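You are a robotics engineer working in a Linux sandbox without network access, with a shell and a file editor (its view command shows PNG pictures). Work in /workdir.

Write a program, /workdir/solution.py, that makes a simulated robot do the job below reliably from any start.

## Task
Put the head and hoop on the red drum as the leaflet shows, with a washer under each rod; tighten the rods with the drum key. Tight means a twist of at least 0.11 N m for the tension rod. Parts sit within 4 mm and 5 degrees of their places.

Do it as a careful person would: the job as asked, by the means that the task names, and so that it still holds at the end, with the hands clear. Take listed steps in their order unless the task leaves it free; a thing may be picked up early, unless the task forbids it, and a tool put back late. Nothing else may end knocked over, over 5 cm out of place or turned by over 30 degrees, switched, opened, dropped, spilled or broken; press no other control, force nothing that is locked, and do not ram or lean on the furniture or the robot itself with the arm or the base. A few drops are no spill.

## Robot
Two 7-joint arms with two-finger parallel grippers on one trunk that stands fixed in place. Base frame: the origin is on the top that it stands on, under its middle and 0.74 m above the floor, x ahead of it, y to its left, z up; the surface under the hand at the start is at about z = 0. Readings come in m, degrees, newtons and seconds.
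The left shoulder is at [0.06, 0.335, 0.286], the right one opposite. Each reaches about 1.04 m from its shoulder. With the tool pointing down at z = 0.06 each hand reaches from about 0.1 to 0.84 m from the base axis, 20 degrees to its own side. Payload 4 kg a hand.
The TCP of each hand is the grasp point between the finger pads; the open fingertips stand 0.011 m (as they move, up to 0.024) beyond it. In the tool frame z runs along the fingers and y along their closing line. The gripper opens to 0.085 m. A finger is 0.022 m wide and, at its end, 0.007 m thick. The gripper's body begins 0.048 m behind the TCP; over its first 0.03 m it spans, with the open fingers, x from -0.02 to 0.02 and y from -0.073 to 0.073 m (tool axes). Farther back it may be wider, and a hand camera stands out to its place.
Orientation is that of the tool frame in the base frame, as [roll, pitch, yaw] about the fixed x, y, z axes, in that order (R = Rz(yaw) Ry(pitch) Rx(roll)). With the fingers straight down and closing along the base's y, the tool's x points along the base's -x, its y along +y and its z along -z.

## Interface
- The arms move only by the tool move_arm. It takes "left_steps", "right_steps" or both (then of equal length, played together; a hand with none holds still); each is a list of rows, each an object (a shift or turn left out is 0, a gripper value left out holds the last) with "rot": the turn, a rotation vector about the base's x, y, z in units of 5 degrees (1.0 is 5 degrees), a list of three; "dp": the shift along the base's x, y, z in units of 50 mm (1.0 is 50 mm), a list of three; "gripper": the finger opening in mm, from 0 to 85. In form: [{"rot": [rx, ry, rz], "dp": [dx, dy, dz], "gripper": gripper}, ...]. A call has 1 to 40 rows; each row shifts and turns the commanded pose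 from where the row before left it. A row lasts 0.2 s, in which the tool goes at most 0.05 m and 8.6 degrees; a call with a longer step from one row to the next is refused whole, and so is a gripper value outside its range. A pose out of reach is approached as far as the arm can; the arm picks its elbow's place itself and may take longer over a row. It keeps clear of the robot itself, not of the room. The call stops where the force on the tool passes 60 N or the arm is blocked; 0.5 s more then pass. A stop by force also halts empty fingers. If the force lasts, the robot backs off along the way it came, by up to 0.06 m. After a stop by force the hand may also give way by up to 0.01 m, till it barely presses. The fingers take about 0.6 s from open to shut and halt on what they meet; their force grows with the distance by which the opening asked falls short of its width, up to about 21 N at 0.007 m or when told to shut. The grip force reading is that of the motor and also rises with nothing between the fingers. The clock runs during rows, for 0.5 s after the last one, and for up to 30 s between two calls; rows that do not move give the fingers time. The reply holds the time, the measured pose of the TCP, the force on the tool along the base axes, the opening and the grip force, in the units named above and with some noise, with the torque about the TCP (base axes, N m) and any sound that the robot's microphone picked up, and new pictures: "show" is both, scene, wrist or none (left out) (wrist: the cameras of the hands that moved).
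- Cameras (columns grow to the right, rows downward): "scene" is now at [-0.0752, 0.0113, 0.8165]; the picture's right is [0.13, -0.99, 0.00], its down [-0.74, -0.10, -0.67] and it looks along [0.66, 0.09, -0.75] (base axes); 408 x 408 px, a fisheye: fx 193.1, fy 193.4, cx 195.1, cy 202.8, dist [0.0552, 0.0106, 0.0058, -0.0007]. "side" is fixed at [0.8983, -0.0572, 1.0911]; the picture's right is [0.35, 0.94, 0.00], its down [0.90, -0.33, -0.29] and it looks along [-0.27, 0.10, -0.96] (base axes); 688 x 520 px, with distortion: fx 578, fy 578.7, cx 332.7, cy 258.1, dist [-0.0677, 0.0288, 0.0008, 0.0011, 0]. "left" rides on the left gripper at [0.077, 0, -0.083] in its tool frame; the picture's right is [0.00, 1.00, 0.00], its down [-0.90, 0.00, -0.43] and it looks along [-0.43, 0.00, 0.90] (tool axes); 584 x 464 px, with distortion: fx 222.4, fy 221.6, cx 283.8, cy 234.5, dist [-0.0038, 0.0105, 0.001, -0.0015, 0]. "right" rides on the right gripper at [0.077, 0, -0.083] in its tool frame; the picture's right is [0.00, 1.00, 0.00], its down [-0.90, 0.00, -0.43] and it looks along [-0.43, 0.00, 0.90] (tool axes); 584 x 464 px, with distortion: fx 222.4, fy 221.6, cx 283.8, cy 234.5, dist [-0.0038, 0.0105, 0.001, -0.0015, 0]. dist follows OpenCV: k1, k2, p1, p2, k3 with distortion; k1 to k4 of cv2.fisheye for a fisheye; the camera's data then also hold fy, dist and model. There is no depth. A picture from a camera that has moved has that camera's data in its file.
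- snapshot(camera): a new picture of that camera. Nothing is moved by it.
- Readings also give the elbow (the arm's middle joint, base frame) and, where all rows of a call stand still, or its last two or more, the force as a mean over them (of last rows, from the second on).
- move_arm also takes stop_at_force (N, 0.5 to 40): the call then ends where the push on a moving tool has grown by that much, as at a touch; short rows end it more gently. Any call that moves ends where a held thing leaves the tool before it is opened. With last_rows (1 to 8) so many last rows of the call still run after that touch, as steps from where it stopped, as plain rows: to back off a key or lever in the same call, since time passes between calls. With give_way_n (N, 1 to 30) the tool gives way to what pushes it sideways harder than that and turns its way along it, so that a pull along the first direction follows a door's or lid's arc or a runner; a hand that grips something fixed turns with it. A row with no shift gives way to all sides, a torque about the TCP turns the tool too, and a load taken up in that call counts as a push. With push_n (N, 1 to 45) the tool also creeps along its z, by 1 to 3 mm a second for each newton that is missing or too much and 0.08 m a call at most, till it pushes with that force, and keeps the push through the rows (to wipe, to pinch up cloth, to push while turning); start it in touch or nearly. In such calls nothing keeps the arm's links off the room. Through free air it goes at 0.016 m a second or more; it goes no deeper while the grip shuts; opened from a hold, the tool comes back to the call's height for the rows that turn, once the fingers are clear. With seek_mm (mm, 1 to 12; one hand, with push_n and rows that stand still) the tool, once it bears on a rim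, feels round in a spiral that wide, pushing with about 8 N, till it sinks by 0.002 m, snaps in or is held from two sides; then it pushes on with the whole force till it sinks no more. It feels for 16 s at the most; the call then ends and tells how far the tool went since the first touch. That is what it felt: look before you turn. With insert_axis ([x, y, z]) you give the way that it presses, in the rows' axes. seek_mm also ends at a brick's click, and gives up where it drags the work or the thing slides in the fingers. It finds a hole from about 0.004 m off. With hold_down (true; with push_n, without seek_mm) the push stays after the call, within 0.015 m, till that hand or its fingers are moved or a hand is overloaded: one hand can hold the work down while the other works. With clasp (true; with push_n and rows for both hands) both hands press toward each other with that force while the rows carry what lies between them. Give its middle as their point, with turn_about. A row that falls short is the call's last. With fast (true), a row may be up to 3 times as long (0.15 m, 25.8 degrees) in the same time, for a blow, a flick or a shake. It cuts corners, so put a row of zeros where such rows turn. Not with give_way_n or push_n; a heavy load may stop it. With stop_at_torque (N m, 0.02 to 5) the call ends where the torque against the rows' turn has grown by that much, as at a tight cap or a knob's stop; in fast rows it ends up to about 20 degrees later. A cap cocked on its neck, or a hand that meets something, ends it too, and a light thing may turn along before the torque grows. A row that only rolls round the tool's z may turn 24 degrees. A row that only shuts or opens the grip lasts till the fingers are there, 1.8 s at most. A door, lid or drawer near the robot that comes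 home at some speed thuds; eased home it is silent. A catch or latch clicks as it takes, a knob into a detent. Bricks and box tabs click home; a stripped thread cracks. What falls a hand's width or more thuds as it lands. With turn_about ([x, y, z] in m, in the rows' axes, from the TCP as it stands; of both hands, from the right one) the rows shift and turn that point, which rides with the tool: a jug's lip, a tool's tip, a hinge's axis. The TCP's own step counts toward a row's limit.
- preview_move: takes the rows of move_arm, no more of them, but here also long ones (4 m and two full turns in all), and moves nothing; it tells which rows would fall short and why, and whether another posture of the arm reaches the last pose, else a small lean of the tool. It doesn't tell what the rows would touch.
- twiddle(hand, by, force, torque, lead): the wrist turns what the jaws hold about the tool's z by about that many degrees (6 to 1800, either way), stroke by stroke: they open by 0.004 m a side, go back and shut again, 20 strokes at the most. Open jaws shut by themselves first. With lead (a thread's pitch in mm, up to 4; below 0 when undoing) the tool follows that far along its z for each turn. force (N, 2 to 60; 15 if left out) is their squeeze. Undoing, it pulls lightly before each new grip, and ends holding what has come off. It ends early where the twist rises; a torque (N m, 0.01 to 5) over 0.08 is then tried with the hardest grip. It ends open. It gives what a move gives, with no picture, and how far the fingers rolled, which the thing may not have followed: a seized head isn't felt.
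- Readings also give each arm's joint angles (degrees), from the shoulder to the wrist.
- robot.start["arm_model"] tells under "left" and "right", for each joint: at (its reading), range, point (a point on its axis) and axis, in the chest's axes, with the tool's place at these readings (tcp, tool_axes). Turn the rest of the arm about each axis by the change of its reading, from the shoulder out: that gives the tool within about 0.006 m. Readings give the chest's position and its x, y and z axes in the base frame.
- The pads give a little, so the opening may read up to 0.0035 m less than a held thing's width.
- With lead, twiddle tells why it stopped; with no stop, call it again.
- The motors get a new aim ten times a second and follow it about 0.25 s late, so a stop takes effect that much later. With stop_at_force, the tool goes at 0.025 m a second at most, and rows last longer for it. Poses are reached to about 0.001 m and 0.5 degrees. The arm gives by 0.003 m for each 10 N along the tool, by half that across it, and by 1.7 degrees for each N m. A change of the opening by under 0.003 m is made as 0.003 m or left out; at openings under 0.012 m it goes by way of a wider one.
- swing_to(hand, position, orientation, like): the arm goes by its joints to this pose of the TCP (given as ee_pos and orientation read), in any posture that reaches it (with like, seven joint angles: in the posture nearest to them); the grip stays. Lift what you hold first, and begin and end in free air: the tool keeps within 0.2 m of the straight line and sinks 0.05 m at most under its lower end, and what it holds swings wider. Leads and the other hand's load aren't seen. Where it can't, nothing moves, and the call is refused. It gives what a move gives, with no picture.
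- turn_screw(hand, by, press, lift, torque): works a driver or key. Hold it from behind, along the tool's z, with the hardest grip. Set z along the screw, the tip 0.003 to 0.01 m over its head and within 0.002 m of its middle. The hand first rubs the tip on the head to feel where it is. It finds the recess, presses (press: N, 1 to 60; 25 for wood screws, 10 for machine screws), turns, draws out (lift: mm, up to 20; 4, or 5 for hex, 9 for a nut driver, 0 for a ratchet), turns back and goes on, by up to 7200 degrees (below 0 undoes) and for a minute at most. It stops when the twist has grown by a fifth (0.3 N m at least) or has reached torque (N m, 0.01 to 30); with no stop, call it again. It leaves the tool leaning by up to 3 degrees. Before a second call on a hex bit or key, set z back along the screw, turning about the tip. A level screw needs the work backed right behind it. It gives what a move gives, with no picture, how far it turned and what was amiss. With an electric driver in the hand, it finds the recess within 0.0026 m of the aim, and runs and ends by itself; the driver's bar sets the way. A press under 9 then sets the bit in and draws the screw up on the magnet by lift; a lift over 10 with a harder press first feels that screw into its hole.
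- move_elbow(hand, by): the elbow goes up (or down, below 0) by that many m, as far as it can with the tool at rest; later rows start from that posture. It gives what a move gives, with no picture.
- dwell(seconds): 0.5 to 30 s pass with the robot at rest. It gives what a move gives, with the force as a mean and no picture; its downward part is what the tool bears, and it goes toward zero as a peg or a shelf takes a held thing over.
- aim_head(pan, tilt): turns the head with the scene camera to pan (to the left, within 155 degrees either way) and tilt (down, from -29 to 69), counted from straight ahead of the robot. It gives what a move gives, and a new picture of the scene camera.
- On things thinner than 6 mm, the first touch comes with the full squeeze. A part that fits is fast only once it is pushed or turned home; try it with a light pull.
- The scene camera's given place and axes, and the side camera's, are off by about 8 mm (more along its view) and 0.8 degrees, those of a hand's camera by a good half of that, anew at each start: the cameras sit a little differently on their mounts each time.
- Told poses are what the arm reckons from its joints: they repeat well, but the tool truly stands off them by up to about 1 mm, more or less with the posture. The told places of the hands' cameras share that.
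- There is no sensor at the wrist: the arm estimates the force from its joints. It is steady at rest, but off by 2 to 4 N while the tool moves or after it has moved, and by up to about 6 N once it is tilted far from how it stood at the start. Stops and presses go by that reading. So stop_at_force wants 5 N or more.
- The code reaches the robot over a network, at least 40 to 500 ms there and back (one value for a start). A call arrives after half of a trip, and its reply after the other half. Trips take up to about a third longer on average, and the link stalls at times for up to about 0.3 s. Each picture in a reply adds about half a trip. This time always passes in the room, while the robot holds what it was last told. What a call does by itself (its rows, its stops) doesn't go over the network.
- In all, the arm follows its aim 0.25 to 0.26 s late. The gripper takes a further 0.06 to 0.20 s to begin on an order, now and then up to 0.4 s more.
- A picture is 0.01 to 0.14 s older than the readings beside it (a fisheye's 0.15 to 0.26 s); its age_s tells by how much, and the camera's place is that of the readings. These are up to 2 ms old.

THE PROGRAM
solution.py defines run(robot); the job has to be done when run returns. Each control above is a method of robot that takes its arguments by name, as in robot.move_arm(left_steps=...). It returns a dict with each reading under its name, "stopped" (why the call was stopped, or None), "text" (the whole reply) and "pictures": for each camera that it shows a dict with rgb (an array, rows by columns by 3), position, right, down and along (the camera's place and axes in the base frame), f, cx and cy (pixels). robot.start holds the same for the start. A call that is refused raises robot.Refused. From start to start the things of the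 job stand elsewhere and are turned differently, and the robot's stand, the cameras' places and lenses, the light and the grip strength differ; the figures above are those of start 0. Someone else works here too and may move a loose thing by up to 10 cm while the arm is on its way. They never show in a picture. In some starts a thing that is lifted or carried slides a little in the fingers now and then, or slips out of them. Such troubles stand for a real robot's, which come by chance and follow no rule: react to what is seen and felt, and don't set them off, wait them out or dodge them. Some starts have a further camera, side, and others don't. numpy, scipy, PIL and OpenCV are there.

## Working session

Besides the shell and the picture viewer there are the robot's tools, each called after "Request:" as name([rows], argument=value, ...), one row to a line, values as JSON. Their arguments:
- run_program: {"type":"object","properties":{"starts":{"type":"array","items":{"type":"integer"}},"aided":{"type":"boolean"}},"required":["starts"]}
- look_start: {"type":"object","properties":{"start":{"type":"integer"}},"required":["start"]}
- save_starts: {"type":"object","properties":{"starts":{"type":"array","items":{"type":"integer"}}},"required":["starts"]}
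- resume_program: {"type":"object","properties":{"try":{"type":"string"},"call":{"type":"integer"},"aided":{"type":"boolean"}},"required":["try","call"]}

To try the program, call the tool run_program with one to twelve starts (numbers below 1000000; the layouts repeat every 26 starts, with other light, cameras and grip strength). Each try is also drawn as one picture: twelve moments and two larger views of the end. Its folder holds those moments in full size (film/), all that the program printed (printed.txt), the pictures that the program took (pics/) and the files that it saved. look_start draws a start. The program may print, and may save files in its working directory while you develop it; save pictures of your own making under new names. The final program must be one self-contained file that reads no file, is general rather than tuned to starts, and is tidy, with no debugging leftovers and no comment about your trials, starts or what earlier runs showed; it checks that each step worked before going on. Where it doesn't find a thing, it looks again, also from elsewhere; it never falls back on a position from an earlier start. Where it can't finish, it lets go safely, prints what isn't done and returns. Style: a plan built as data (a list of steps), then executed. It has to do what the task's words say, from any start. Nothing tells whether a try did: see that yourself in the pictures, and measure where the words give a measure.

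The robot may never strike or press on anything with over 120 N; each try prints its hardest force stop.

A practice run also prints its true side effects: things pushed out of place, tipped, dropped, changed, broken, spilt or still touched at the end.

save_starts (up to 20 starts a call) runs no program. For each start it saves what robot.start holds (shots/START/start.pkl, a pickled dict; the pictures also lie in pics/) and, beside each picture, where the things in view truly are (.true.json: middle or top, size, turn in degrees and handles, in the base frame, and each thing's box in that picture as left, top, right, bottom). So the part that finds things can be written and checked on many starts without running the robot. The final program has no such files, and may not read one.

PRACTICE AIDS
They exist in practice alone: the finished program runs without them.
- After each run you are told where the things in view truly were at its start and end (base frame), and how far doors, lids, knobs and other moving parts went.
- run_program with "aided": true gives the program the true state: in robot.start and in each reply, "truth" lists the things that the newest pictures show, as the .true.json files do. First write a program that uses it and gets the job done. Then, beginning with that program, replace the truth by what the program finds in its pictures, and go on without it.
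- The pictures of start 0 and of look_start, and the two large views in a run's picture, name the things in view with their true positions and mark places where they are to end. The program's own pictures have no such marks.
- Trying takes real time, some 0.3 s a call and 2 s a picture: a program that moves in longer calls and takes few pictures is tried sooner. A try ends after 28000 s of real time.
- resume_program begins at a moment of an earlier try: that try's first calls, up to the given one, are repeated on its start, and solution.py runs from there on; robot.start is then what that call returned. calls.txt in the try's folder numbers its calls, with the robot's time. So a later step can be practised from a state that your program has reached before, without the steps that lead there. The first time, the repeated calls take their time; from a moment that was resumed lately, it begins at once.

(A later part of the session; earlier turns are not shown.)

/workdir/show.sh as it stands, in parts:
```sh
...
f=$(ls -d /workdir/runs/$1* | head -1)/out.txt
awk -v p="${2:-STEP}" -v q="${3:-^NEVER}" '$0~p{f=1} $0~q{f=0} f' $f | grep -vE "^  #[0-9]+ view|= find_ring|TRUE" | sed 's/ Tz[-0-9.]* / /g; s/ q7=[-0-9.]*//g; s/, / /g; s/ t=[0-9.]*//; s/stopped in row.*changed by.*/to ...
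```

Request:
run_program(starts=[38,39,40,41,42,43,44,45,46,47,48,49], aided=true)

```text
start 38: the program ran to its end; ended at 1300 s after 639 calls; force stops 0; side effects: none; picture: runs/045_start38/film.png
truly, at the start (base frame, m): drum shell middle [0.515, -0.043, 0.05], turned 109.0 degrees; drum head middle [0.56, -0.295, 0.069], turned 90.0 degrees; drum hoop middle [0.525, 0.253, 0.015], turned -172.0 degrees; sleeved washer middle [0.694, -0.17, 0.033], turned 90.0 degrees; sleeved washer middle [0.694, -0.132, 0.033], turned 90.0 degrees; sleeved washer middle [0.694, -0.094, 0.033], turned 90.0 degrees; sleeved washer middle [0.694, -0.056, 0.033], turned 90.0 degrees; tension rod middle [0.694, -0.018, 0.03], turned 90.0 degrees; tension rod middle [0.694, 0.02, 0.03], turned 90.0 degrees; tension rod middle [0.694, 0.058, 0.03], turned 90.0 degrees; tension rod middle [0.694, 0.096, 0.03], turned 90.0 degrees; drum key middle [0.694, 0.145, 0.05], turned -180.0 degrees; leaflet middle [0.207, -0.041, 0.133], turned 95.0 degrees; yellow patch plug middle [0.276, 0.508, 0.008], turned -90.0 degrees; yellow patch lead middle [0.415, 0.532, 0.004]
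truly, at the end (base frame, m): drum shell middle [0.514, -0.045, 0.05], turned 109.0 degrees; drum head middle [0.514, -0.044, 0.093], turned 91.0 degrees; drum hoop middle [0.514, -0.045, 0.098], turned -161.0 degrees; sleeved washer middle [0.568, 0.065, 0.097], turned 153.0 degrees; sleeved washer middle [0.405, 0.009, 0.097], turned -114.0 degrees; sleeved washer middle [0.46, -0.153, 0.097], turned -25.0 degrees; sleeved washer middle [0.624, -0.098, 0.097], turned 64.0 degrees; tension rod middle [0.568, 0.065, 0.09], turned 154.0 degrees; tension rod middle [0.405, 0.009, 0.09], turned -116.0 degrees; tension rod middle [0.46, -0.154, 0.092], turned -13.0 degrees; tension rod middle [0.624, -0.098, 0.09], turned 65.0 degrees; yellow patch lead middle [0.415, 0.532, 0.004]; microphone barrel middle [0.34, -0.63, 0.052], turned -90.0 degrees; yellow patch plug middle [0.276, 0.508, 0.008], turned -90.0 degrees; yellow patch plug middle [0.276, 0.556, 0.008], turned -90.0 degrees; green patch lead middle [0.415, 0.625, 0.004]
washer 3: forced slip
rod 1: forced slip
key 0: forced slip
key 1: forced slip
key 2: the left hand did not get there
key 3: forced slip
key 3: the key was not found

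start 39: the program ran to its end; ended at 1533 s after 695 calls; force stops 0; side effects: none; picture: runs/045_start39/film.png
truly, at the start (base frame, m): drum shell middle [0.502, -0.019, 0.05], turned 83.0 degrees; drum head middle [0.56, -0.295, 0.069], turned 90.0 degrees; drum hoop middle [0.521, 0.366, 0.015], turned -173.0 degrees; sleeved washer middle [0.694, -0.17, 0.033], turned 90.0 degrees; sleeved washer middle [0.694, -0.132, 0.033], turned 90.0 degrees; sleeved washer middle [0.694, -0.094, 0.033], turned 90.0 degrees; sleeved washer middle [0.694, -0.056, 0.033], turned 90.0 degrees; tension rod middle [0.694, -0.018, 0.03], turned 90.0 degrees; tension rod middle [0.694, 0.02, 0.03], turned 90.0 degrees; tension rod middle [0.694, 0.058, 0.03], turned 90.0 degrees; tension rod middle [0.694, 0.096, 0.03], turned 90.0 degrees; leaflet middle [0.227, -0.021, 0.133], turned 81.0 degrees; drum key middle [0.694, 0.145, 0.05], turned -180.0 degrees
truly, at the end (base frame, m): drum shell middle [0.502, -0.018, 0.05], turned 83.0 degrees; drum head middle [0.501, -0.018, 0.093], turned 90.0 degrees; drum hoop middle [0.502, -0.018, 0.098], turned 173.0 degrees; sleeved washer middle [0.598, 0.056, 0.097], turned 128.0 degrees; sleeved washer middle [0.427, 0.078, 0.097], turned -142.0 degrees; sleeved washer middle [0.405, -0.093, 0.097], turned -52.0 degrees; sleeved washer middle [0.576, -0.115, 0.098], turned -31.0 degrees; tension rod middle [0.599, 0.056, 0.09], turned 129.0 degrees; tension rod middle [0.427, 0.078, 0.09], turned -142.0 degrees; tension rod middle [0.406, -0.093, 0.09], turned -52.0 degrees; tension rod middle [0.573, -0.115, 0.086], turned 74.0 degrees; yellow patch lead middle [0.415, 0.532, 0.004]; microphone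 barrel middle [0.34, -0.63, 0.052], turned -90.0 degrees; yellow patch plug middle [0.276, 0.508, 0.008], turned -90.0 degrees; green patch lead middle [0.415, 0.625, 0.004]; yellow patch plug middle [0.276, 0.556, 0.008], turned -90.0 degrees
washer 0: forced slip
rod 0: forced slip
rod 3: forced slip
rod 3: the rod was not found
rod 3: the rod was not found
rod 3: the rod was not found
Not done: 
key 0: forced slip
key 1: forced slip
key 2: the left hand did not get there

start 40: the program ran to its end; ended at 924 s after 517 calls; force stops 0; side effects: none; picture: runs/045_start40/film.png
truly, at the start (base frame, m): drum shell middle [0.502, 0.027, 0.05], turned 63.0 degrees; drum head middle [0.56, -0.295, 0.069], turned 90.0 degrees; drum hoop middle [0.559, 0.332, 0.015], turned 176.0 degrees; sleeved washer middle [0.694, -0.17, 0.033], turned 90.0 degrees; sleeved washer middle [0.694, -0.132, 0.033], turned 90.0 degrees; sleeved washer middle [0.694, -0.094, 0.033], turned 90.0 degrees; sleeved washer middle [0.694, -0.056, 0.033], turned 90.0 degrees; tension rod middle [0.694, -0.018, 0.03], turned 90.0 degrees; tension rod middle [0.694, 0.02, 0.03], turned 90.0 degrees; tension rod middle [0.694, 0.058, 0.03], turned 90.0 degrees; tension rod middle [0.694, 0.096, 0.03], turned 90.0 degrees; leaflet middle [0.227, -0.042, 0.133], turned 92.0 degrees; drum key middle [0.694, 0.145, 0.05], turned -180.0 degrees
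truly, at the end (base frame, m): drum shell middle [0.502, 0.027, 0.05], turned 63.0 degrees; drum head middle [0.502, 0.027, 0.093], turned 90.0 degrees; drum hoop middle [0.501, 0.027, 0.098], turned -117.0 degrees; sleeved washer middle [0.618, 0.064, 0.097], turned 108.0 degrees; sleeved washer middle [0.465, 0.143, 0.097], turned -163.0 degrees; sleeved washer middle [0.386, -0.01, 0.097], turned -72.0 degrees; sleeved washer middle [0.539, -0.089, 0.097], turned -71.0 degrees; tension rod middle [0.618, 0.064, 0.09], turned 109.0 degrees; tension rod middle [0.465, 0.143, 0.09], turned -162.0 degrees; tension rod middle [0.386, -0.011, 0.09], turned -72.0 degrees; tension rod middle [0.539, -0.09, 0.09], turned 19.0 degrees; yellow patch lead middle [0.415, 0.532, 0.004]; microphone barrel middle [0.34, -0.63, 0.052], turned -90.0 degrees; yellow patch plug middle [0.276, 0.508, 0.008], turned -90.0 degrees; green patch lead middle [0.415, 0.625, 0.004]; yellow patch plug middle [0.276, 0.556, 0.008], turned -90.0 degrees
rod 1: forced slip
key 0: forced slip
key 1: forced slip
key 2: forced slip
key 3: the robot refused a move (row 1 steps farther than a row can; nothing moved)

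start 41: the program ran to its end; ended at 1062 s after 548 calls; force stops 0; side effects: none; picture: runs/045_start41/film.png
truly, at the start (base frame, m): drum shell middle [0.519, 0.046, 0.05], turned 63.0 degrees; drum head middle [0.56, -0.295, 0.069], turned 90.0 degrees; drum hoop middle [0.618, 0.333, 0.015], turned -15.0 degrees; sleeved washer middle [0.694, -0.17, 0.033], turned 90.0 degrees; sleeved washer middle [0.694, -0.132, 0.033], turned 90.0 degrees; sleeved washer middle [0.694, -0.094, 0.033], turned 90.0 degrees; sleeved washer middle [0.694, -0.056, 0.033], turned 90.0 degrees; tension rod middle [0.694, -0.018, 0.03], turned 90.0 degrees; tension rod middle [0.694, 0.02, 0.03], turned 90.0 degrees; tension rod middle [0.694, 0.058, 0.03], turned 90.0 degrees; tension rod middle [0.694, 0.096, 0.03], turned 90.0 degrees; leaflet middle [0.244, -0.056, 0.133], turned 82.0 degrees; drum key middle [0.694, 0.145, 0.05], turned -180.0 degrees; yellow patch plug middle [0.276, 0.508, 0.008], turned -90.0 degrees; yellow patch lead middle [0.415, 0.532, 0.004]; yellow patch plug middle [0.276, 0.556, 0.008], turned -90.0 degrees
truly, at the end (base frame, m): drum shell middle [0.518, 0.046, 0.05], turned 63.0 degrees; drum head middle [0.517, 0.046, 0.093], turned 90.0 degrees; drum hoop middle [0.518, 0.046, 0.098], turned -27.0 degrees; sleeved washer middle [0.634, 0.084, 0.097], turned 108.0 degrees; sleeved washer middle [0.48, 0.162, 0.097], turned 179.0 degrees; sleeved washer middle [0.401, 0.008, 0.097], turned -71.0 degrees; sleeved washer middle [0.556, -0.071, 0.097], turned -72.0 degrees; tension rod middle [0.634, 0.083, 0.09], turned 110.0 degrees; tension rod middle [0.48, 0.162, 0.09], turned -162.0 degrees; tension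 rod middle [0.402, 0.008, 0.09], turned -72.0 degrees; tension rod middle [0.556, -0.07, 0.09], turned 18.0 degrees; yellow patch lead middle [0.415, 0.532, 0.004]; microphone barrel middle [0.34, -0.63, 0.052], turned -90.0 degrees; yellow patch plug middle [0.276, 0.508, 0.008], turned -90.0 degrees; yellow patch plug middle [0.276, 0.556, 0.008], turned -90.0 degrees; green patch lead middle [0.415, 0.625, 0.004]
washer 1: forced slip
rod 1: forced slip
rod 2: a washer was not found on its ear
key 0: forced slip
key 1: forced slip
key 1: there is no room to pick a loose part up
key 1: there is no room to pick a loose part up
key 1: there is no room to pick a loose part up
Not done:

start 42: the program ran to its end; ended at 873 s after 509 calls; force stops 0; side effects: none; picture: runs/045_start42/film.png
truly, at the start (base frame, m): drum shell middle [0.522, 0.025, 0.05], turned 104.0 degrees; drum head middle [0.56, -0.295, 0.069], turned 90.0 degrees; drum hoop middle [0.494, 0.31, 0.015], turned -13.0 degrees; sleeved washer middle [0.694, -0.17, 0.033], turned 90.0 degrees; sleeved washer middle [0.694, -0.132, 0.033], turned 90.0 degrees; sleeved washer middle [0.694, -0.094, 0.033], turned 90.0 degrees; sleeved washer middle [0.694, -0.056, 0.033], turned 90.0 degrees; tension rod middle [0.694, -0.018, 0.03], turned 90.0 degrees; tension rod middle [0.694, 0.02, 0.03], turned 90.0 degrees; tension rod middle [0.694, 0.058, 0.03], turned 90.0 degrees; tension rod middle [0.694, 0.096, 0.03], turned 90.0 degrees; leaflet middle [0.216, 0.0, 0.133], turned 83.0 degrees; drum key middle [0.694, 0.145, 0.05], turned -180.0 degrees
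truly, at the end (base frame, m): drum shell middle [0.52, 0.026, 0.05], turned 104.0 degrees; drum head middle [0.52, 0.026, 0.093], turned 90.0 degrees; drum hoop middle [0.521, 0.027, 0.098], turned 14.0 degrees; sleeved washer middle [0.582, 0.131, 0.097], turned 150.0 degrees; sleeved washer middle [0.416, 0.088, 0.097], turned -116.0 degrees; sleeved washer middle [0.458, -0.079, 0.097], turned -30.0 degrees; sleeved washer middle [0.625, -0.036, 0.097], turned 59.0 degrees; tension rod middle [0.582, 0.131, 0.09], turned 149.0 degrees; tension rod middle [0.415, 0.088, 0.09], turned -118.0 degrees; tension rod middle [0.458, -0.078, 0.09], turned -20.0 degrees; tension rod middle [0.625, -0.036, 0.09], turned 60.0 degrees; yellow patch lead middle [0.415, 0.532, 0.004]; microphone barrel middle [0.34, -0.63, 0.052], turned -90.0 degrees; yellow patch plug middle [0.276, 0.508, 0.008], turned -90.0 degrees; yellow patch plug middle [0.276, 0.556, 0.008], turned -90.0 degrees; green patch lead middle [0.415, 0.625, 0.004]
rod 0: forced slip
key 0: the left hand did not get there
key 1: forced slip
key 2: forced slip
key 3: forced slip

start 43: the program ran to its end; ended at 2028 s after 1012 calls; force stops 0; side effects: none; picture: runs/045_start43/film.png
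truly, at the start (base frame, m): drum shell middle [0.488, -0.042, 0.05], turned 174.0 degrees; drum head middle [0.56, -0.295, 0.069], turned 90.0 degrees; drum hoop middle [0.517, 0.357, 0.015], turned -5.0 degrees; sleeved washer middle [0.694, -0.17, 0.033], turned 90.0 degrees; sleeved washer middle [0.694, -0.132, 0.033], turned 90.0 degrees; sleeved washer middle [0.694, -0.094, 0.033], turned 90.0 degrees; sleeved washer middle [0.694, -0.056, 0.033], turned 90.0 degrees; tension rod middle [0.694, -0.018, 0.03], turned 90.0 degrees; tension rod middle [0.694, 0.02, 0.03], turned 90.0 degrees; tension rod middle [0.694, 0.058, 0.03], turned 90.0 degrees; tension rod middle [0.694, 0.096, 0.03], turned 90.0 degrees; leaflet middle [0.236, -0.01, 0.133], turned 83.0 degrees; drum key middle [0.694, 0.145, 0.05], turned -180.0 degrees
truly, at the end (base frame, m): drum shell middle [0.488, -0.043, 0.05], turned 174.0 degrees; drum head middle [0.487, -0.042, 0.093], turned 75.0 degrees; drum hoop middle [0.487, -0.043, 0.098], turned -5.0 degrees; sleeved washer middle [0.581, 0.035, 0.097], turned 130.0 degrees; sleeved washer middle [0.409, 0.051, 0.098], turned -91.0 degrees; sleeved washer middle [0.394, -0.12, 0.097], turned -51.0 degrees; sleeved washer middle [0.565, -0.137, 0.097], turned -52.0 degrees; tension rod middle [0.488, -0.045, 0.106], turned -87.0 degrees; tension rod middle [0.406, 0.051, 0.085], turned 161.0 degrees; tension rod middle [0.393, -0.12, 0.09], turned -50.0 degrees; tension rod middle [0.565, -0.137, 0.09], turned 40.0 degrees; yellow patch lead middle [0.415, 0.532, 0.004]; microphone barrel middle [0.34, -0.63, 0.052], turned -90.0 degrees; yellow patch plug middle [0.276, 0.508, 0.008], turned -90.0 degrees; green patch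 lead middle [0.415, 0.625, 0.004]; yellow patch plug middle [0.276, 0.556, 0.008], turned -90.0 degrees
washer 1: forced slip
rod 0: forced slip
rod 0: a part slipped from the fingers
rod 0: there is no room to pick a loose part up
rod 0: there is no room to pick a loose part up
Not done: 
rod 1: forced slip
rod 1: there is no room to pick a loose part up
rod 1: a part slipped from the fingers
rod 1: the right hand did not get there
Not done: 
key 2: forced slip
key 2: a loose part is not in the fingers
key 2: a loose part is not in the fingers
key 3: forced slip
back: a part slipped from the fingers
back: a loose part is not in the fingers
back: a loose part is not in the fingers
back: a loose part is not in the fingers

start 44: the program ran to its end; ended at 1446 s after 780 calls; force stops 0; side effects: none; picture: runs/045_start44/film.png
truly, at the start (base frame, m): drum shell middle [0.524, -0.066, 0.05], turned -178.0 degrees; drum head middle [0.56, -0.295, 0.069], turned 90.0 degrees; drum hoop middle [0.554, 0.322, 0.015], turned -155.0 degrees; sleeved washer middle [0.694, -0.17, 0.033], turned 90.0 degrees; sleeved washer middle [0.694, -0.132, 0.033], turned 90.0 degrees; sleeved washer middle [0.694, -0.094, 0.033], turned 90.0 degrees; sleeved washer middle [0.694, -0.056, 0.033], turned 90.0 degrees; tension rod middle [0.694, -0.018, 0.03], turned 90.0 degrees; tension rod middle [0.694, 0.02, 0.03], turned 90.0 degrees; tension rod middle [0.694, 0.058, 0.03], turned 90.0 degrees; tension rod middle [0.694, 0.096, 0.03], turned 90.0 degrees; leaflet middle [0.221, -0.022, 0.133], turned 102.0 degrees; drum key middle [0.694, 0.145, 0.05], turned -180.0 degrees
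truly, at the end (base frame, m): drum shell middle [0.525, -0.065, 0.05], turned -178.0 degrees; drum head middle [0.525, -0.065, 0.093], turned 75.0 degrees; drum hoop middle [0.526, -0.065, 0.098], turned -178.0 degrees; sleeved washer middle [0.609, 0.024, 0.097], turned 141.0 degrees; sleeved washer middle [0.437, 0.018, 0.097], turned -135.0 degrees; sleeved washer middle [0.442, -0.154, 0.097], turned -43.0 degrees; sleeved washer middle [0.615, -0.148, 0.097], turned 47.0 degrees; tension rod middle [0.609, 0.024, 0.09], turned 138.0 degrees; tension rod middle [0.436, 0.018, 0.09], turned -131.0 degrees; tension rod middle [0.442, -0.154, 0.09], turned -42.0 degrees; tension rod middle [0.615, -0.148, 0.09], turned 47.0 degrees; yellow patch lead middle [0.415, 0.532, 0.004]; microphone barrel middle [0.34, -0.63, 0.052], turned -90.0 degrees; yellow patch plug middle [0.276, 0.508, 0.008], turned -90.0 degrees; green patch lead middle [0.415, 0.625, 0.004]; yellow patch plug middle [0.276, 0.556, 0.008], turned -90.0 degrees
washer 0: forced slip
rod 2: forced slip
key 0: forced slip
key 1: the left hand did not get there
key 1: a part slipped from the fingers
key 1: a part slipped from the fingers
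key 2: forced slip
key 3: forced slip

start 45: the program ran to its end; ended at 1380 s after 671 calls; force stops 0; side effects: none; picture: runs/045_start45/film.png
truly, at the start (base frame, m): drum shell middle [0.522, 0.005, 0.05], turned -165.0 degrees; drum head middle [0.56, -0.295, 0.069], turned 90.0 degrees; drum hoop middle [0.551, 0.362, 0.015], turned 178.0 degrees; sleeved washer middle [0.694, -0.17, 0.033], turned 90.0 degrees; sleeved washer middle [0.694, -0.132, 0.033], turned 90.0 degrees; sleeved washer middle [0.694, -0.094, 0.033], turned 90.0 degrees; sleeved washer middle [0.694, -0.056, 0.033], turned 90.0 degrees; tension rod middle [0.694, -0.018, 0.03], turned 90.0 degrees; tension rod middle [0.694, 0.02, 0.03], turned 90.0 degrees; tension rod middle [0.694, 0.058, 0.03], turned 90.0 degrees; tension rod middle [0.694, 0.096, 0.03], turned 90.0 degrees; leaflet middle [0.211, 0.016, 0.133], turned 95.0 degrees; drum key middle [0.694, 0.145, 0.05], turned -180.0 degrees; yellow patch plug middle [0.276, 0.508, 0.008], turned -90.0 degrees; yellow patch lead middle [0.415, 0.532, 0.004]
truly, at the end (base frame, m): drum shell middle [0.522, 0.005, 0.05], turned -165.0 degrees; drum head middle [0.521, 0.005, 0.093], turned 90.0 degrees; drum hoop middle [0.522, 0.004, 0.098], turned -165.0 degrees; sleeved washer middle [0.584, 0.11, 0.097], turned 150.0 degrees; sleeved washer middle [0.416, 0.066, 0.097], turned -121.0 degrees; sleeved washer middle [0.46, -0.101, 0.097], turned -31.0 degrees; sleeved washer middle [0.627, -0.057, 0.097], turned 60.0 degrees; tension rod middle [0.583, 0.11, 0.09], turned 61.0 degrees; tension rod middle [0.416, 0.067, 0.089], turned 160.0 degrees; tension rod middle [0.46, -0.1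, 0.09], turned -28.0 degrees; tension rod middle [0.627, -0.057, 0.09], turned 60.0 degrees; yellow patch lead middle [0.415, 0.532, 0.004]; microphone barrel middle [0.34, -0.63, 0.052], turned -90.0 degrees; yellow patch plug middle [0.276, 0.508, 0.008], turned -90.0 degrees; green patch lead middle [0.415, 0.625, 0.004]; yellow patch plug middle [0.276, 0.556, 0.008], turned -90.0 degrees
washer 1: forced slip
rod 0: forced slip
rod 3: forced slip
key 0: forced slip
key 0: a part slipped from the fingers
key 1: forced slip
key 2: forced slip
key 2: a part slipped from the fingers
key 2: a part slipped from the fingers
key 3: the right hand did not get there

start 46: the program ran to its end; ended at 980 s after 565 calls; force stops 0; side effects: none; picture: runs/045_start46/film.png
truly, at the start (base frame, m): drum shell middle [0.491, 0.075, 0.05], turned 171.0 degrees; drum head middle [0.56, -0.295, 0.069], turned 90.0 degrees; drum hoop middle [0.463, 0.367, 0.015], turned -93.0 degrees; sleeved washer middle [0.694, -0.17, 0.033], turned 90.0 degrees; sleeved washer middle [0.694, -0.132, 0.033], turned 90.0 degrees; sleeved washer middle [0.694, -0.094, 0.033], turned 90.0 degrees; sleeved washer middle [0.694, -0.056, 0.033], turned 90.0 degrees; tension rod middle [0.694, -0.018, 0.03], turned 90.0 degrees; tension rod middle [0.694, 0.02, 0.03], turned 90.0 degrees; tension rod middle [0.694, 0.058, 0.03], turned 90.0 degrees; tension rod middle [0.694, 0.096, 0.03], turned 90.0 degrees; leaflet middle [0.263, -0.073, 0.133], turned 90.0 degrees; drum key middle [0.694, 0.145, 0.05], turned -180.0 degrees; yellow patch lead middle [0.415, 0.532, 0.004]
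truly, at the end (base frame, m): drum shell middle [0.491, 0.076, 0.05], turned 170.0 degrees; drum head middle [0.491, 0.076, 0.093], turned 86.0 degrees; drum hoop middle [0.491, 0.076, 0.098], turned -10.0 degrees; sleeved washer middle [0.591, 0.147, 0.097], turned 125.0 degrees; sleeved washer middle [0.309, 0.257, 0.007], turned -75.0 degrees; sleeved washer middle [0.391, 0.006, 0.097], turned -101.0 degrees; sleeved washer middle [0.561, -0.024, 0.097], turned -55.0 degrees; tension rod middle [0.591, 0.146, 0.09], turned 127.0 degrees; tension rod middle [0.421, 0.176, 0.09], turned -144.0 degrees; tension rod middle [0.391, 0.006, 0.09], turned -54.0 degrees; tension rod middle [0.561, -0.024, 0.09], turned 37.0 degrees; drum key middle [0.533, 0.43, 0.007], turned 152.0 degrees; yellow patch lead middle [0.415, 0.532, 0.004]; microphone barrel middle [0.34, -0.63, 0.052], turned -90.0 degrees; yellow patch plug middle [0.276, 0.508, 0.008], turned -90.0 degrees; green patch lead middle [0.415, 0.625, 0.004]
washer 3: forced slip
rod 0: a part slipped from the fingers
rod 0: forced slip
key 0: forced slip
key 1: a part slipped from the fingers
key 1: a loose part is not in the fingers
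key 1: the key was not found
key 1: the key was not found
Not done:

start 47: the program ran to its end; ended at 1165 s after 657 calls; force stops 0; side effects: none; picture: runs/045_start47/film.png
truly, at the start (base frame, m): drum shell middle [0.524, 0.02, 0.05], turned 90.0 degrees; drum head middle [0.56, -0.295, 0.069], turned 90.0 degrees; drum hoop middle [0.485, 0.352, 0.015], turned 5.0 degrees; sleeved washer middle [0.694, -0.17, 0.033], turned 90.0 degrees; sleeved washer middle [0.694, -0.132, 0.033], turned 90.0 degrees; sleeved washer middle [0.694, -0.094, 0.033], turned 90.0 degrees; sleeved washer middle [0.694, -0.056, 0.033], turned 90.0 degrees; tension rod middle [0.694, -0.018, 0.03], turned 90.0 degrees; tension rod middle [0.694, 0.02, 0.03], turned 90.0 degrees; tension rod middle [0.694, 0.058, 0.03], turned 90.0 degrees; tension rod middle [0.694, 0.096, 0.03], turned 90.0 degrees; leaflet middle [0.233, -0.022, 0.133], turned 90.0 degrees; drum key middle [0.694, 0.145, 0.05], turned -180.0 degrees
truly, at the end (base frame, m): drum shell middle [0.524, 0.02, 0.05], turned 90.0 degrees; drum head middle [0.524, 0.019, 0.093], turned 89.0 degrees; drum hoop middle [0.524, 0.02, 0.098], turned 0.0 degrees; sleeved washer middle [0.612, 0.105, 0.097], turned 135.0 degrees; sleeved washer middle [0.439, 0.106, 0.097], turned -135.0 degrees; sleeved washer middle [0.438, -0.066, 0.097], turned -45.0 degrees; sleeved washer middle [0.61, -0.068, 0.097], turned -45.0 degrees; tension rod middle [0.611, 0.105, 0.09], turned 45.0 degrees; tension rod middle [0.439, 0.106, 0.09], turned -134.0 degrees; tension rod middle [0.438, -0.066, 0.09], turned -45.0 degrees; tension rod middle [0.61, -0.067, 0.09], turned 46.0 degrees; yellow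 patch lead middle [0.415, 0.532, 0.004]; microphone barrel middle [0.34, -0.63, 0.052], turned -90.0 degrees; yellow patch plug middle [0.276, 0.508, 0.008], turned -90.0 degrees; yellow patch plug middle [0.276, 0.556, 0.008], turned -90.0 degrees; green patch lead middle [0.415, 0.625, 0.004]
put the hoop on the head: the hoop is no longer where it was
washer 2: forced slip
rod 0: forced slip
rod 1: forced slip
key 0: forced slip
key 1: the left hand did not get there
key 2: forced slip
key 3: forced slip

start 48: the program ran to its end; ended at 1214 s after 621 calls; force stops 0; side effects: none; picture: runs/045_start48/film.png
truly, at the start (base frame, m): drum shell middle [0.513, 0.019, 0.05], turned -66.0 degrees; drum head middle [0.56, -0.295, 0.069], turned 90.0 degrees; drum hoop middle [0.514, 0.329, 0.015], turned -89.0 degrees; sleeved washer middle [0.694, -0.17, 0.033], turned 90.0 degrees; sleeved washer middle [0.694, -0.132, 0.033], turned 90.0 degrees; sleeved washer middle [0.694, -0.094, 0.033], turned 90.0 degrees; sleeved washer middle [0.694, -0.056, 0.033], turned 90.0 degrees; tension rod middle [0.694, -0.018, 0.03], turned 90.0 degrees; tension rod middle [0.694, 0.02, 0.03], turned 90.0 degrees; tension rod middle [0.694, 0.058, 0.03], turned 90.0 degrees; tension rod middle [0.694, 0.096, 0.03], turned 90.0 degrees; leaflet middle [0.243, -0.026, 0.133], turned 94.0 degrees
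truly, at the end (base frame, m): drum shell middle [0.513, 0.02, 0.05], turned -66.0 degrees; drum head middle [0.512, 0.02, 0.093], turned 90.0 degrees; drum hoop middle [0.513, 0.02, 0.098], turned -67.0 degrees; sleeved washer middle [0.557, 0.134, 0.097], turned 154.0 degrees; sleeved washer middle [0.4, 0.065, 0.097], turned -115.0 degrees; sleeved washer middle [0.468, -0.093, 0.097], turned -22.0 degrees; sleeved washer middle [0.626, -0.024, 0.097], turned -28.0 degrees; tension rod middle [0.558, 0.134, 0.09], turned 159.0 degrees; tension rod middle [0.399, 0.065, 0.09], turned -112.0 degrees; tension rod middle [0.468, -0.093, 0.09], turned -22.0 degrees; tension rod middle [0.626, -0.024, 0.09], turned 68.0 degrees; yellow patch lead middle [0.415, 0.532, 0.004]; microphone barrel middle [0.34, -0.63, 0.052], turned -90.0 degrees; yellow patch plug middle [0.276, 0.508, 0.008], turned -90.0 degrees; yellow patch plug middle [0.276, 0.556, 0.008], turned -90.0 degrees; green patch lead middle [0.415, 0.625, 0.004]
washer 3: forced slip
rod 1: forced slip
rod 2: forced slip
key 0: forced slip
key 1: forced slip
key 1: the key was not found
key 1: the key was not found
key 1: the key was not found
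Not done:

start 49: the program ran to its end; ended at 1124 s after 662 calls; force stops 0; side effects: tom rod0 on the floor; picture: runs/045_start49/film.png
truly, at the start (base frame, m): drum shell middle [0.504, 0.034, 0.05], turned -155.0 degrees; drum head middle [0.56, -0.295, 0.069], turned 90.0 degrees; drum hoop middle [0.59, 0.356, 0.015], turned 173.0 degrees; sleeved washer middle [0.694, -0.17, 0.033], turned 90.0 degrees; sleeved washer middle [0.694, -0.132, 0.033], turned 90.0 degrees; sleeved washer middle [0.694, -0.094, 0.033], turned 90.0 degrees; sleeved washer middle [0.694, -0.056, 0.033], turned 90.0 degrees; tension rod middle [0.694, -0.018, 0.03], turned 90.0 degrees; tension rod middle [0.694, 0.02, 0.03], turned 90.0 degrees; tension rod middle [0.694, 0.058, 0.03], turned 90.0 degrees; tension rod middle [0.694, 0.096, 0.03], turned 90.0 degrees; leaflet middle [0.203, -0.022, 0.133], turned 85.0 degrees; drum key middle [0.694, 0.145, 0.05], turned -180.0 degrees
truly, at the end (base frame, m): drum shell middle [0.503, 0.034, 0.05], turned -155.0 degrees; drum head middle [0.503, 0.035, 0.093], turned 90.0 degrees; drum hoop middle [0.503, 0.034, 0.098], turned -155.0 degrees; sleeved washer middle [0.544, 0.149, 0.097], turned 161.0 degrees; sleeved washer middle [0.388, 0.076, 0.097], turned -108.0 degrees; sleeved washer middle [0.462, -0.08, 0.097], turned -27.0 degrees; sleeved washer middle [0.618, -0.007, 0.097], turned -21.0 degrees; tension rod middle [0.979, -0.021, -0.736], turned 114.0 degrees; tension rod middle [0.389, 0.076, 0.09], turned -109.0 degrees; tension rod middle [0.462, -0.08, 0.09], turned -15.0 degrees; tension rod middle [0.618, -0.007, 0.09], turned 71.0 degrees; yellow patch lead middle [0.415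, 0.532, 0.004]; microphone barrel middle [0.34, -0.63, 0.052], turned -90.0 degrees; yellow patch plug middle [0.276, 0.508, 0.008], turned -90.0 degrees; yellow patch plug middle [0.276, 0.556, 0.008], turned -90.0 degrees; green patch lead middle [0.415, 0.625, 0.004]
washer 0: forced slip
rod 0: forced slip
rod 0: the rod was not found
rod 0: the rod was not found
rod 0: the rod was not found
Not done: 
rod 2: forced slip
key 1: forced slip
key 1: a part slipped from the fingers
key 2: forced slip
key 3: forced slip
```

```bash
cd /workdir; for s in 38 39 41 43 46 48; do echo "=== $s"; grep -hE "^(DROP|GOT|GAVEUP|PINCH|PRINT|FAIL)|^IDENT.*true \[\(" runs/045_start$s/out.txt | grep -v "forced slip" | sed 's/, / /g; s/Grip(point=//; s/ view.*//' | cut -c1-175; done
```

```text
=== 38
DROP washer lug [623.9 -99.8 99.7] [('her' [0.624 -0.099 0.097] 64.0 0)]
DROP rod lug [406.3 11.9 114.7] [('her' [0.406 0.012 0.097] -113.0 0) ('rod' [0.407 0.012 0.09] -118.0 0)]
DROP key table [520.2 124.1 30.0]
IDENT key at [518.6 166.7 0.0] 0.83 (99 0 0) [521.6 165.0 7.3] h-179 true [('key' [0.519 0.164 0.007] 177.0 99)]
PINCH left (0.02 0.0325) line=2 width=0.015 slant=0.0) lean 0 w16.4
IDENT key at [518.2 -52.1 101.5] 0.89 (99 0 0) [516.5 -47.1 108.8] h-0 true [('key' [0.517 -0.047 0.109] 0.0 99)]
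PINCH right (0 0.008) line=0 width=0.0114 slant=0.0) lean 0 w11.7
GOT key foot [498.8 -0.1 261.5] w6.8 [('key' [0.499 0.0 0.28] 170.0 0)] real 1202
DROP key lug [405.7 11.9 126.7] [('her' [0.407 0.011 0.097] -114.0 0) ('rod' [0.406 0.011 0.09] -117.0 0) ('key' [0.406 0.011 0.132] 152.0 0)]
PRINT key 2: the left hand did not get there
DROP key fall 0 near [461.2 -152.6 190.0]
PRINT key 3: the key was not found
=== 39
DROP washer lug [598.2 56.0 98.9] [('her' [0.598 0.056 0.097] 128.0 0)]
DROP rod fall 1 near [692.6 -18.2 180.4]
DROP rod lug [575.2 -114.8 79.7] [('her' [0.576 -0.115 0.098] -30.0 10) ('rod' [0.573 -0.115 0.086] 75.0 15)]
PRINT rod 3: the rod was not found
PRINT rod 3: the rod was not found
PRINT rod 3: the rod was not found
GAVEUP rod 3
PRINT Not done: 
DROP key fall 6 near [617.4 78.8 190.0]
IDENT key at [639.5 67.2 0.0] 0.72 (99 0 0) [638.2 66.9 7.3] h-33 true [('key' [0.641 0.067 0.007] 146.0 99)]
PINCH left (0 0.008) line=0 width=0.0114 slant=0.0) lean 10 w10.8
IDENT key at [498.7 -21.2 101.5] 0.75 (99 0 0) [500.6 -21.1 108.8] h-90 true [('key' [0.5 -0.02 0.109] 91.0 99)]
PINCH right (0 0.008) line=0 width=0.0114 slant=0.0) lean 0 w11.6
GOT key foot [500.4 0.5 260.6] w6.8 [('key' [0.5 0.001 0.28] -10.0 0)] real 1624
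DROP key lug [427.0 78.0 129.8] [('her' [0.427 0.078 0.097] -142.0 0) ('rod' [0.427 0.078 0.09] -142.0 0) ('key' [0.427 0.078 0.132] 38.0 0)]
PRINT key 2: the left hand did not get there
=== 41
DROP washer lug [480.0 161.3 98.9] [('her' [0.48 0.162 0.097] -162.0 0)]
DROP rod lug [479.0 162.0 116.9] [('her' [0.48 0.162 0.097] 179.0 0) ('rod' [0.48 0.162 0.09] -163.0 0)]
PRINT rod 2: a washer was not found on its ear
DROP key lug [633.1 83.5 128.8] [('her' [0.634 0.084 0.097] 108.0 0) ('rod' [0.634 0.083 0.09] 108.0 0) ('key' [0.634 0.083 0.132] -162.0 0)]
DROP key fall 2 near [597.9 92.6 190.0]
IDENT key at [592.4 -65.8 0.0] 0.73 (99 0 0) [592.7 -65.1 7.3] h12 true [('key' [0.594 -0.065 0.007] -169.0 99)]
PRINT key 1: there is no room to pick a loose part up
IDENT key at [592.4 -65.7 0.0] 0.79 (99 0 0) [592.8 -64.9 7.3] h12 true [('key' [0.594 -0.065 0.007] -169.0 99)]
PRINT key 1: there is no room to pick a loose part up
IDENT key at [593.6 -66.0 0.0] 0.76 (99 0 0) [593.4 -64.9 7.3] h13 true [('key' [0.594 -0.065 0.007] -169.0 99)]
PRINT key 1: there is no room to pick a loose part up
GAVEUP key 1
PRINT Not done: 
=== 43
DROP washer lug [409.9 52.1 98.2] [('her' [0.41 0.052 0.097] -140.0 0)]
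DROP rod fall 0 near [693.6 -19.0 150.2]
IDENT rod at [633.2 7.5 0.0] 0.64 (87 0 0) [634.9 3.8 4.0] h26 true [('rod' [0.635 0.005 0.004] -153.0 87)]
PRINT rod 0: a part slipped from the fingers
IDENT rod at [634.5 7.3 0.0] 0.70 (57 0 0) [632.2 16.9 19.0] h37 true [('rod' [0.633 0.014 0.004] -145.0 87)]
PRINT rod 0: there is no room to pick a loose part up
IDENT rod at [634.2 8.6 0.0] 0.70 (57 0 0) [631.9 17.1 19.0] h36 true [('rod' [0.633 0.014 0.004] -145.0 87)]
PRINT rod 0: there is no room to pick a loose part up
GAVEUP rod 0
PRINT Not done: 
DROP rod lug [410.8 52.2 78.7] [('her' [0.41 0.052 0.098] -90.0 8) ('rod' [0.407 0.052 0.085] 162.0 13)]
IDENT rod at [634.9 6.8 0.0] 0.74 (57 0 0) [631.6 17.2 19.0] h36 true [('rod' [0.633 0.014 0.004] -145.0 87)]
PRINT rod 1: there is no room to pick a loose part up
IDENT rod at [637.3 6.2 0.0] 0.68 (87 0 0) [632.3 13.7 4.0] h34 true [('rod' [0.633 0.014 0.004] -145.0 87)]
PRINT rod 1: a part slipped from the fingers
IDENT rod at [647.9 0.5 0.0] 0.85 (87 0 0) [635.8 10.7 4.0] h50 true [('rod' [0.635 0.012 0.004] -128.0 87)]
PINCH left (0 0.036) line=0 width=0.0048 slant=25) lean 10 w5.1
PRINT rod 1: the right hand did not get there
GAVEUP rod 1
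PRINT Not done: 
DROP key table [531.8 103.7 30.0]
PRINT key 2: a loose part is not in the fingers
PRINT key 2: a loose part is not in the fingers
IDENT key at [533.0 128.2 0.0] 0.91 (99 0 0) [533.3 131.4 7.3] h-180 true [('key' [0.533 0.131 0.007] -179.0 99)]
PINCH left (0.02 0.0325) line=2 width=0.015 slant=0.0) lean 0 w16.5
IDENT key at [491.8 -49.8 101.5] 0.87 (99 0 0) [487.7 -51.6 108.8] h-1 true [('key' [0.489 -0.053 0.113] -1.0 111)]
PINCH left (0 0.008) line=0 width=0.0114 slant=0.0) lean 0 w11.7
GOT key foot [500.3 0.6 260.5] w6.9 [('key' [0.501 0.001 0.28] 10.0 1)] real 1938
DROP key lug [565.0 -137.0 122.3] [('her' [0.565 -0.137 0.097] -52.0 0) ('rod' [0.565 -0.137 0.09] 39.0 0) ('key' [0.565 -0.137 0.132] 39.0 0)]
PRINT back: a part slipped from the fingers
PRINT back: a loose part is not in the fingers
PRINT back: a loose part is not in the fingers
PRINT back: a loose part is not in the fingers
=== 46
DROP washer lug [562.5 -21.8 104.8] [('her' [0.564 -0.022 0.097] -53.0 0)]
PRINT rod 0: a part slipped from the fingers
DROP rod lug [588.3 149.6 102.0] [('her' [0.589 0.148 0.098] 127.0 8) ('rod' [0.589 0.148 0.092] 145.0 10)]
DROP key lug [590.9 146.3 127.8] [('her' [0.591 0.147 0.097] 125.0 0) ('rod' [0.591 0.146 0.09] 125.0 0) ('key' [0.591 0.146 0.132] -144.0 0)]
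PRINT key 1: a part slipped from the fingers
PRINT key 1: a loose part is not in the fingers
PRINT key 1: the key was not found
PRINT key 1: the key was not found
GAVEUP key 1
PRINT Not done: 
=== 48
DROP washer lug [625.1 -24.5 107.8] [('her' [0.625 -0.025 0.097] -20.0 0)]
DROP rod lug [398.8 62.3 110.5] [('her' [0.398 0.063 0.097] -111.0 2) ('rod' [0.398 0.063 0.092] -98.0 7)]
DROP rod fall 0 near [692.6 59.3 150.5]
DROP key table [532.8 216.1 30.0]
IDENT key at [538.4 256.0 0.0] 0.85 (99 0 0) [541.6 254.4 7.3] h168 true [('key' [0.539 0.255 0.007] 164.0 99)]
PINCH left (0.02 0.0325) line=2 width=0.015 slant=0.0) lean 0 w16.4
IDENT key at [513.9 18.3 101.5] 0.94 (99 0 0) [512.8 20.2 108.8] h0 true [('key' [0.514 0.02 0.109] 0.0 99)]
PINCH right (0 0.008) line=0 width=0.0114 slant=0.0) lean 0 w11.6
GOT key foot [500.2 -1.5 261.3] w6.8 [('key' [0.5 -0.001 0.281] 170.0 1)] real 1099
DROP key lug [399.1 65.0 132.6] [('her' [0.4 0.065 0.097] -115.0 0) ('rod' [0.399 0.065 0.09] -112.0 0) ('key' [0.399 0.065 0.132] 155.0 0)]
PRINT key 1: the key was not found
PRINT key 1: the key was not found
PRINT key 1: the key was not found
GAVEUP key 1
PRINT Not done: 
```

```bash
cd /workdir; grep -n -B3 "did not get there" runs/045_start{38,42,44,45}/out.txt | grep -v "view\|=" | cut -c1-230 | head; echo; grep -n -A22 "DROP key lug" runs/045_start48/out.txt | grep -v "= find_ring" | sed 's/, / /g; s/ Tz[-0-9.]* / /g' | cut -c1-150; grep -A45 "DROP key lug" runs/045_start48/out.txt | tail -23 | grep -v "= find_ring"| sed 's/, / /g; s/ Tz[-0-9.]* / /g' | cut -c1-150
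```

```text
runs/045_start38/out.txt:630:PRINT key 2: the left hand did not get there
--
runs/045_start42/out.txt:388:PRINT key 0: the left hand did not get there
--
runs/045_start44/out.txt:590:PRINT key 1: the left hand did not get there
--
runs/045_start45/out.txt:855:PRINT key 3: the right hand did not get there

626:DROP key lug [399.1 65.0 132.6] [('her' [0.4 0.065 0.097] -115.0 0) ('rod' [0.399 0.065 0.09] -112.0 0) ('key' [0.399 0.065 0.132] 155.0 0)]
627-PRINT key 1: forced slip
628-  #477 t=911.4 1 l [398.7 65.3 183.9] [179.9 0.1 -21.0] F[-1.3 1.6 -0.3] w19.2 q7=-48.0 
629-  #478 t=912.7 3 l [398.3 65.1 208.8] [179.9 0.1 -21.0] F[1.2 -1.1 -2.6] w19.2 q7=-46.1 
630-  #479 t=913.8 1 l [398.4 65.0 208.5] [179.9 0.1 -21.0] F[1.4 -1.0 -2.6] w24.0 q7=-46.1 
631-  #480 t=914.7 1 l [398.3 64.9 209.6] [179.9 0.1 -21.0] F[1.5 -0.6 -0.6] w24.0 q7=-46.1 r [450.0 -420.3 280.0] [179.9 -0.1 -0.3] F[-1.5 1.1 0.8] w
632-  #481 t=917.9 12 l [448.9 420.8 280.1] [-179.9 -0.2 -0.2] F[-0.5 0.6 -0.3] w24.0 q7=-10.3 
633-  #482 t=921.8 15 r [427.5 -10.1 331.1] [-179.9 -25.5 20.2] F[-0.6 0.2 1.6] w30.0 q7=-54.6 
634-  #483 view 114 right
642-  #484 t=925.3 10 r [498.5 -26.9 227.0] [179.7 -25.5 73.5] F[-1.3 0.7 0.7] w30.0 q7=7.2 
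643-  #485 view 115 right
644-  #486 t=929.1 14 r [464.6 26.0 227.1] [179.7 -25.7 -6.4] F[-0.5 0.8 1.6] w30.0 q7=-92.6 
645-  #487 view 116 right
648-  #488 t=932.9 14 r [449.7 -420.8 279.6] [-180.0 -0.2 0.2] F[-0.8 1.0 0.6] w30.0 q7=-2.9 
  #489 t=936.6 14 l [399.1 64.0 185.4] [-179.9 0.0 -21.0] F[1.2 -0.9 -0.6] w24.0 q7=-48.1 
  #490 view 117 left
   = <lambda> [401.4 64.8 112.0] d(rad,tan)=[2.4 0.8] match 0.24 view 117
  #491 t=938.5 4 l [353.1 82.3 199.9] [-179.9 0.0 -21.0] F[0.8 -0.4 -1.7] w24.0 q7=-49.4 
  #492 view 118 left
   = <lambda> [399.9 65.5 112.0] d(rad,tan)=[0.8 0.8] match 0.22 view 118
  #493 t=943.5 19 l [696.8 143.3 103.3] [179.9 -0.2 -0.2] F[0.8 -0.3 -0.7] w24.0 q7=-33.0 
  #494 view 119 left
   = racked_key [694.0 145.3 30.0] d(rad,tan)=[-1.6 1.1] match 0.35 view 119
  #495 t=945.3 4 l [693.1 145.3 89.4] [179.9 -0.2 -0.2] F[0.8 -1.0 -0.4] w24.0 q7=-33.8 
  #496 t=946.6 3 l [694.2 145.3 90.1] [179.9 -0.3 -0.2] F[-0.6 -0.7 -0.7] w24.0 q7=-33.6 
  #497 t=948.3 5 l [694.2 145.3 80.9] [179.9 -0.2 -0.2] F[0.7 0.4 0.0] w24.0 q7=-33.8 
  #498 t=949.6 1 l [694.2 145.3 81.1] [179.9 -0.3 -0.2] F[0.7 0.5 -0.1] w0.0 q7=-33.8 
  #499 t=951.0 1 l [694.1 145.2 81.1] [179.9 -0.3 -0.2] F[0.6 0.5 -0.1] w24.0 q7=-33.8 
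  #500 t=952.3 3 l [693.8 145.0 104.2] [179.9 -0.3 -0.2] F[0.4 -0.8 -1.4] w24.0 q7=-33.7 
RETRIEVE key left real 1213
  #501 t=956.0 14 l [484.3 39.2 221.9] [-179.9 -25.6 -35.1] F[0.1 1.3 -0.4] w85.2 q7=-41.0 
  #502 view 120 left
  #503 t=959.5 12 l [449.4 420.5 280.5] [-179.9 -0.2 -0.1] F[0.8 -0.7 -0.8] w85.2 q7=-13.5 
  #504 t=962.6 12 r [403.8 -136.1 191.8] [180.0 -25.5 30.3] F[-1.4 0.6 2.1] w85.2 q7=-27.4 
  #505 view 121 right
  #506 t=965.8 10 r [561.1 -131.8 191.9] [180.0 -25.6 22.2] F[-1.3 0.6 3.0] w85.2 q7=-32.1 
  #507 view 122 right
```

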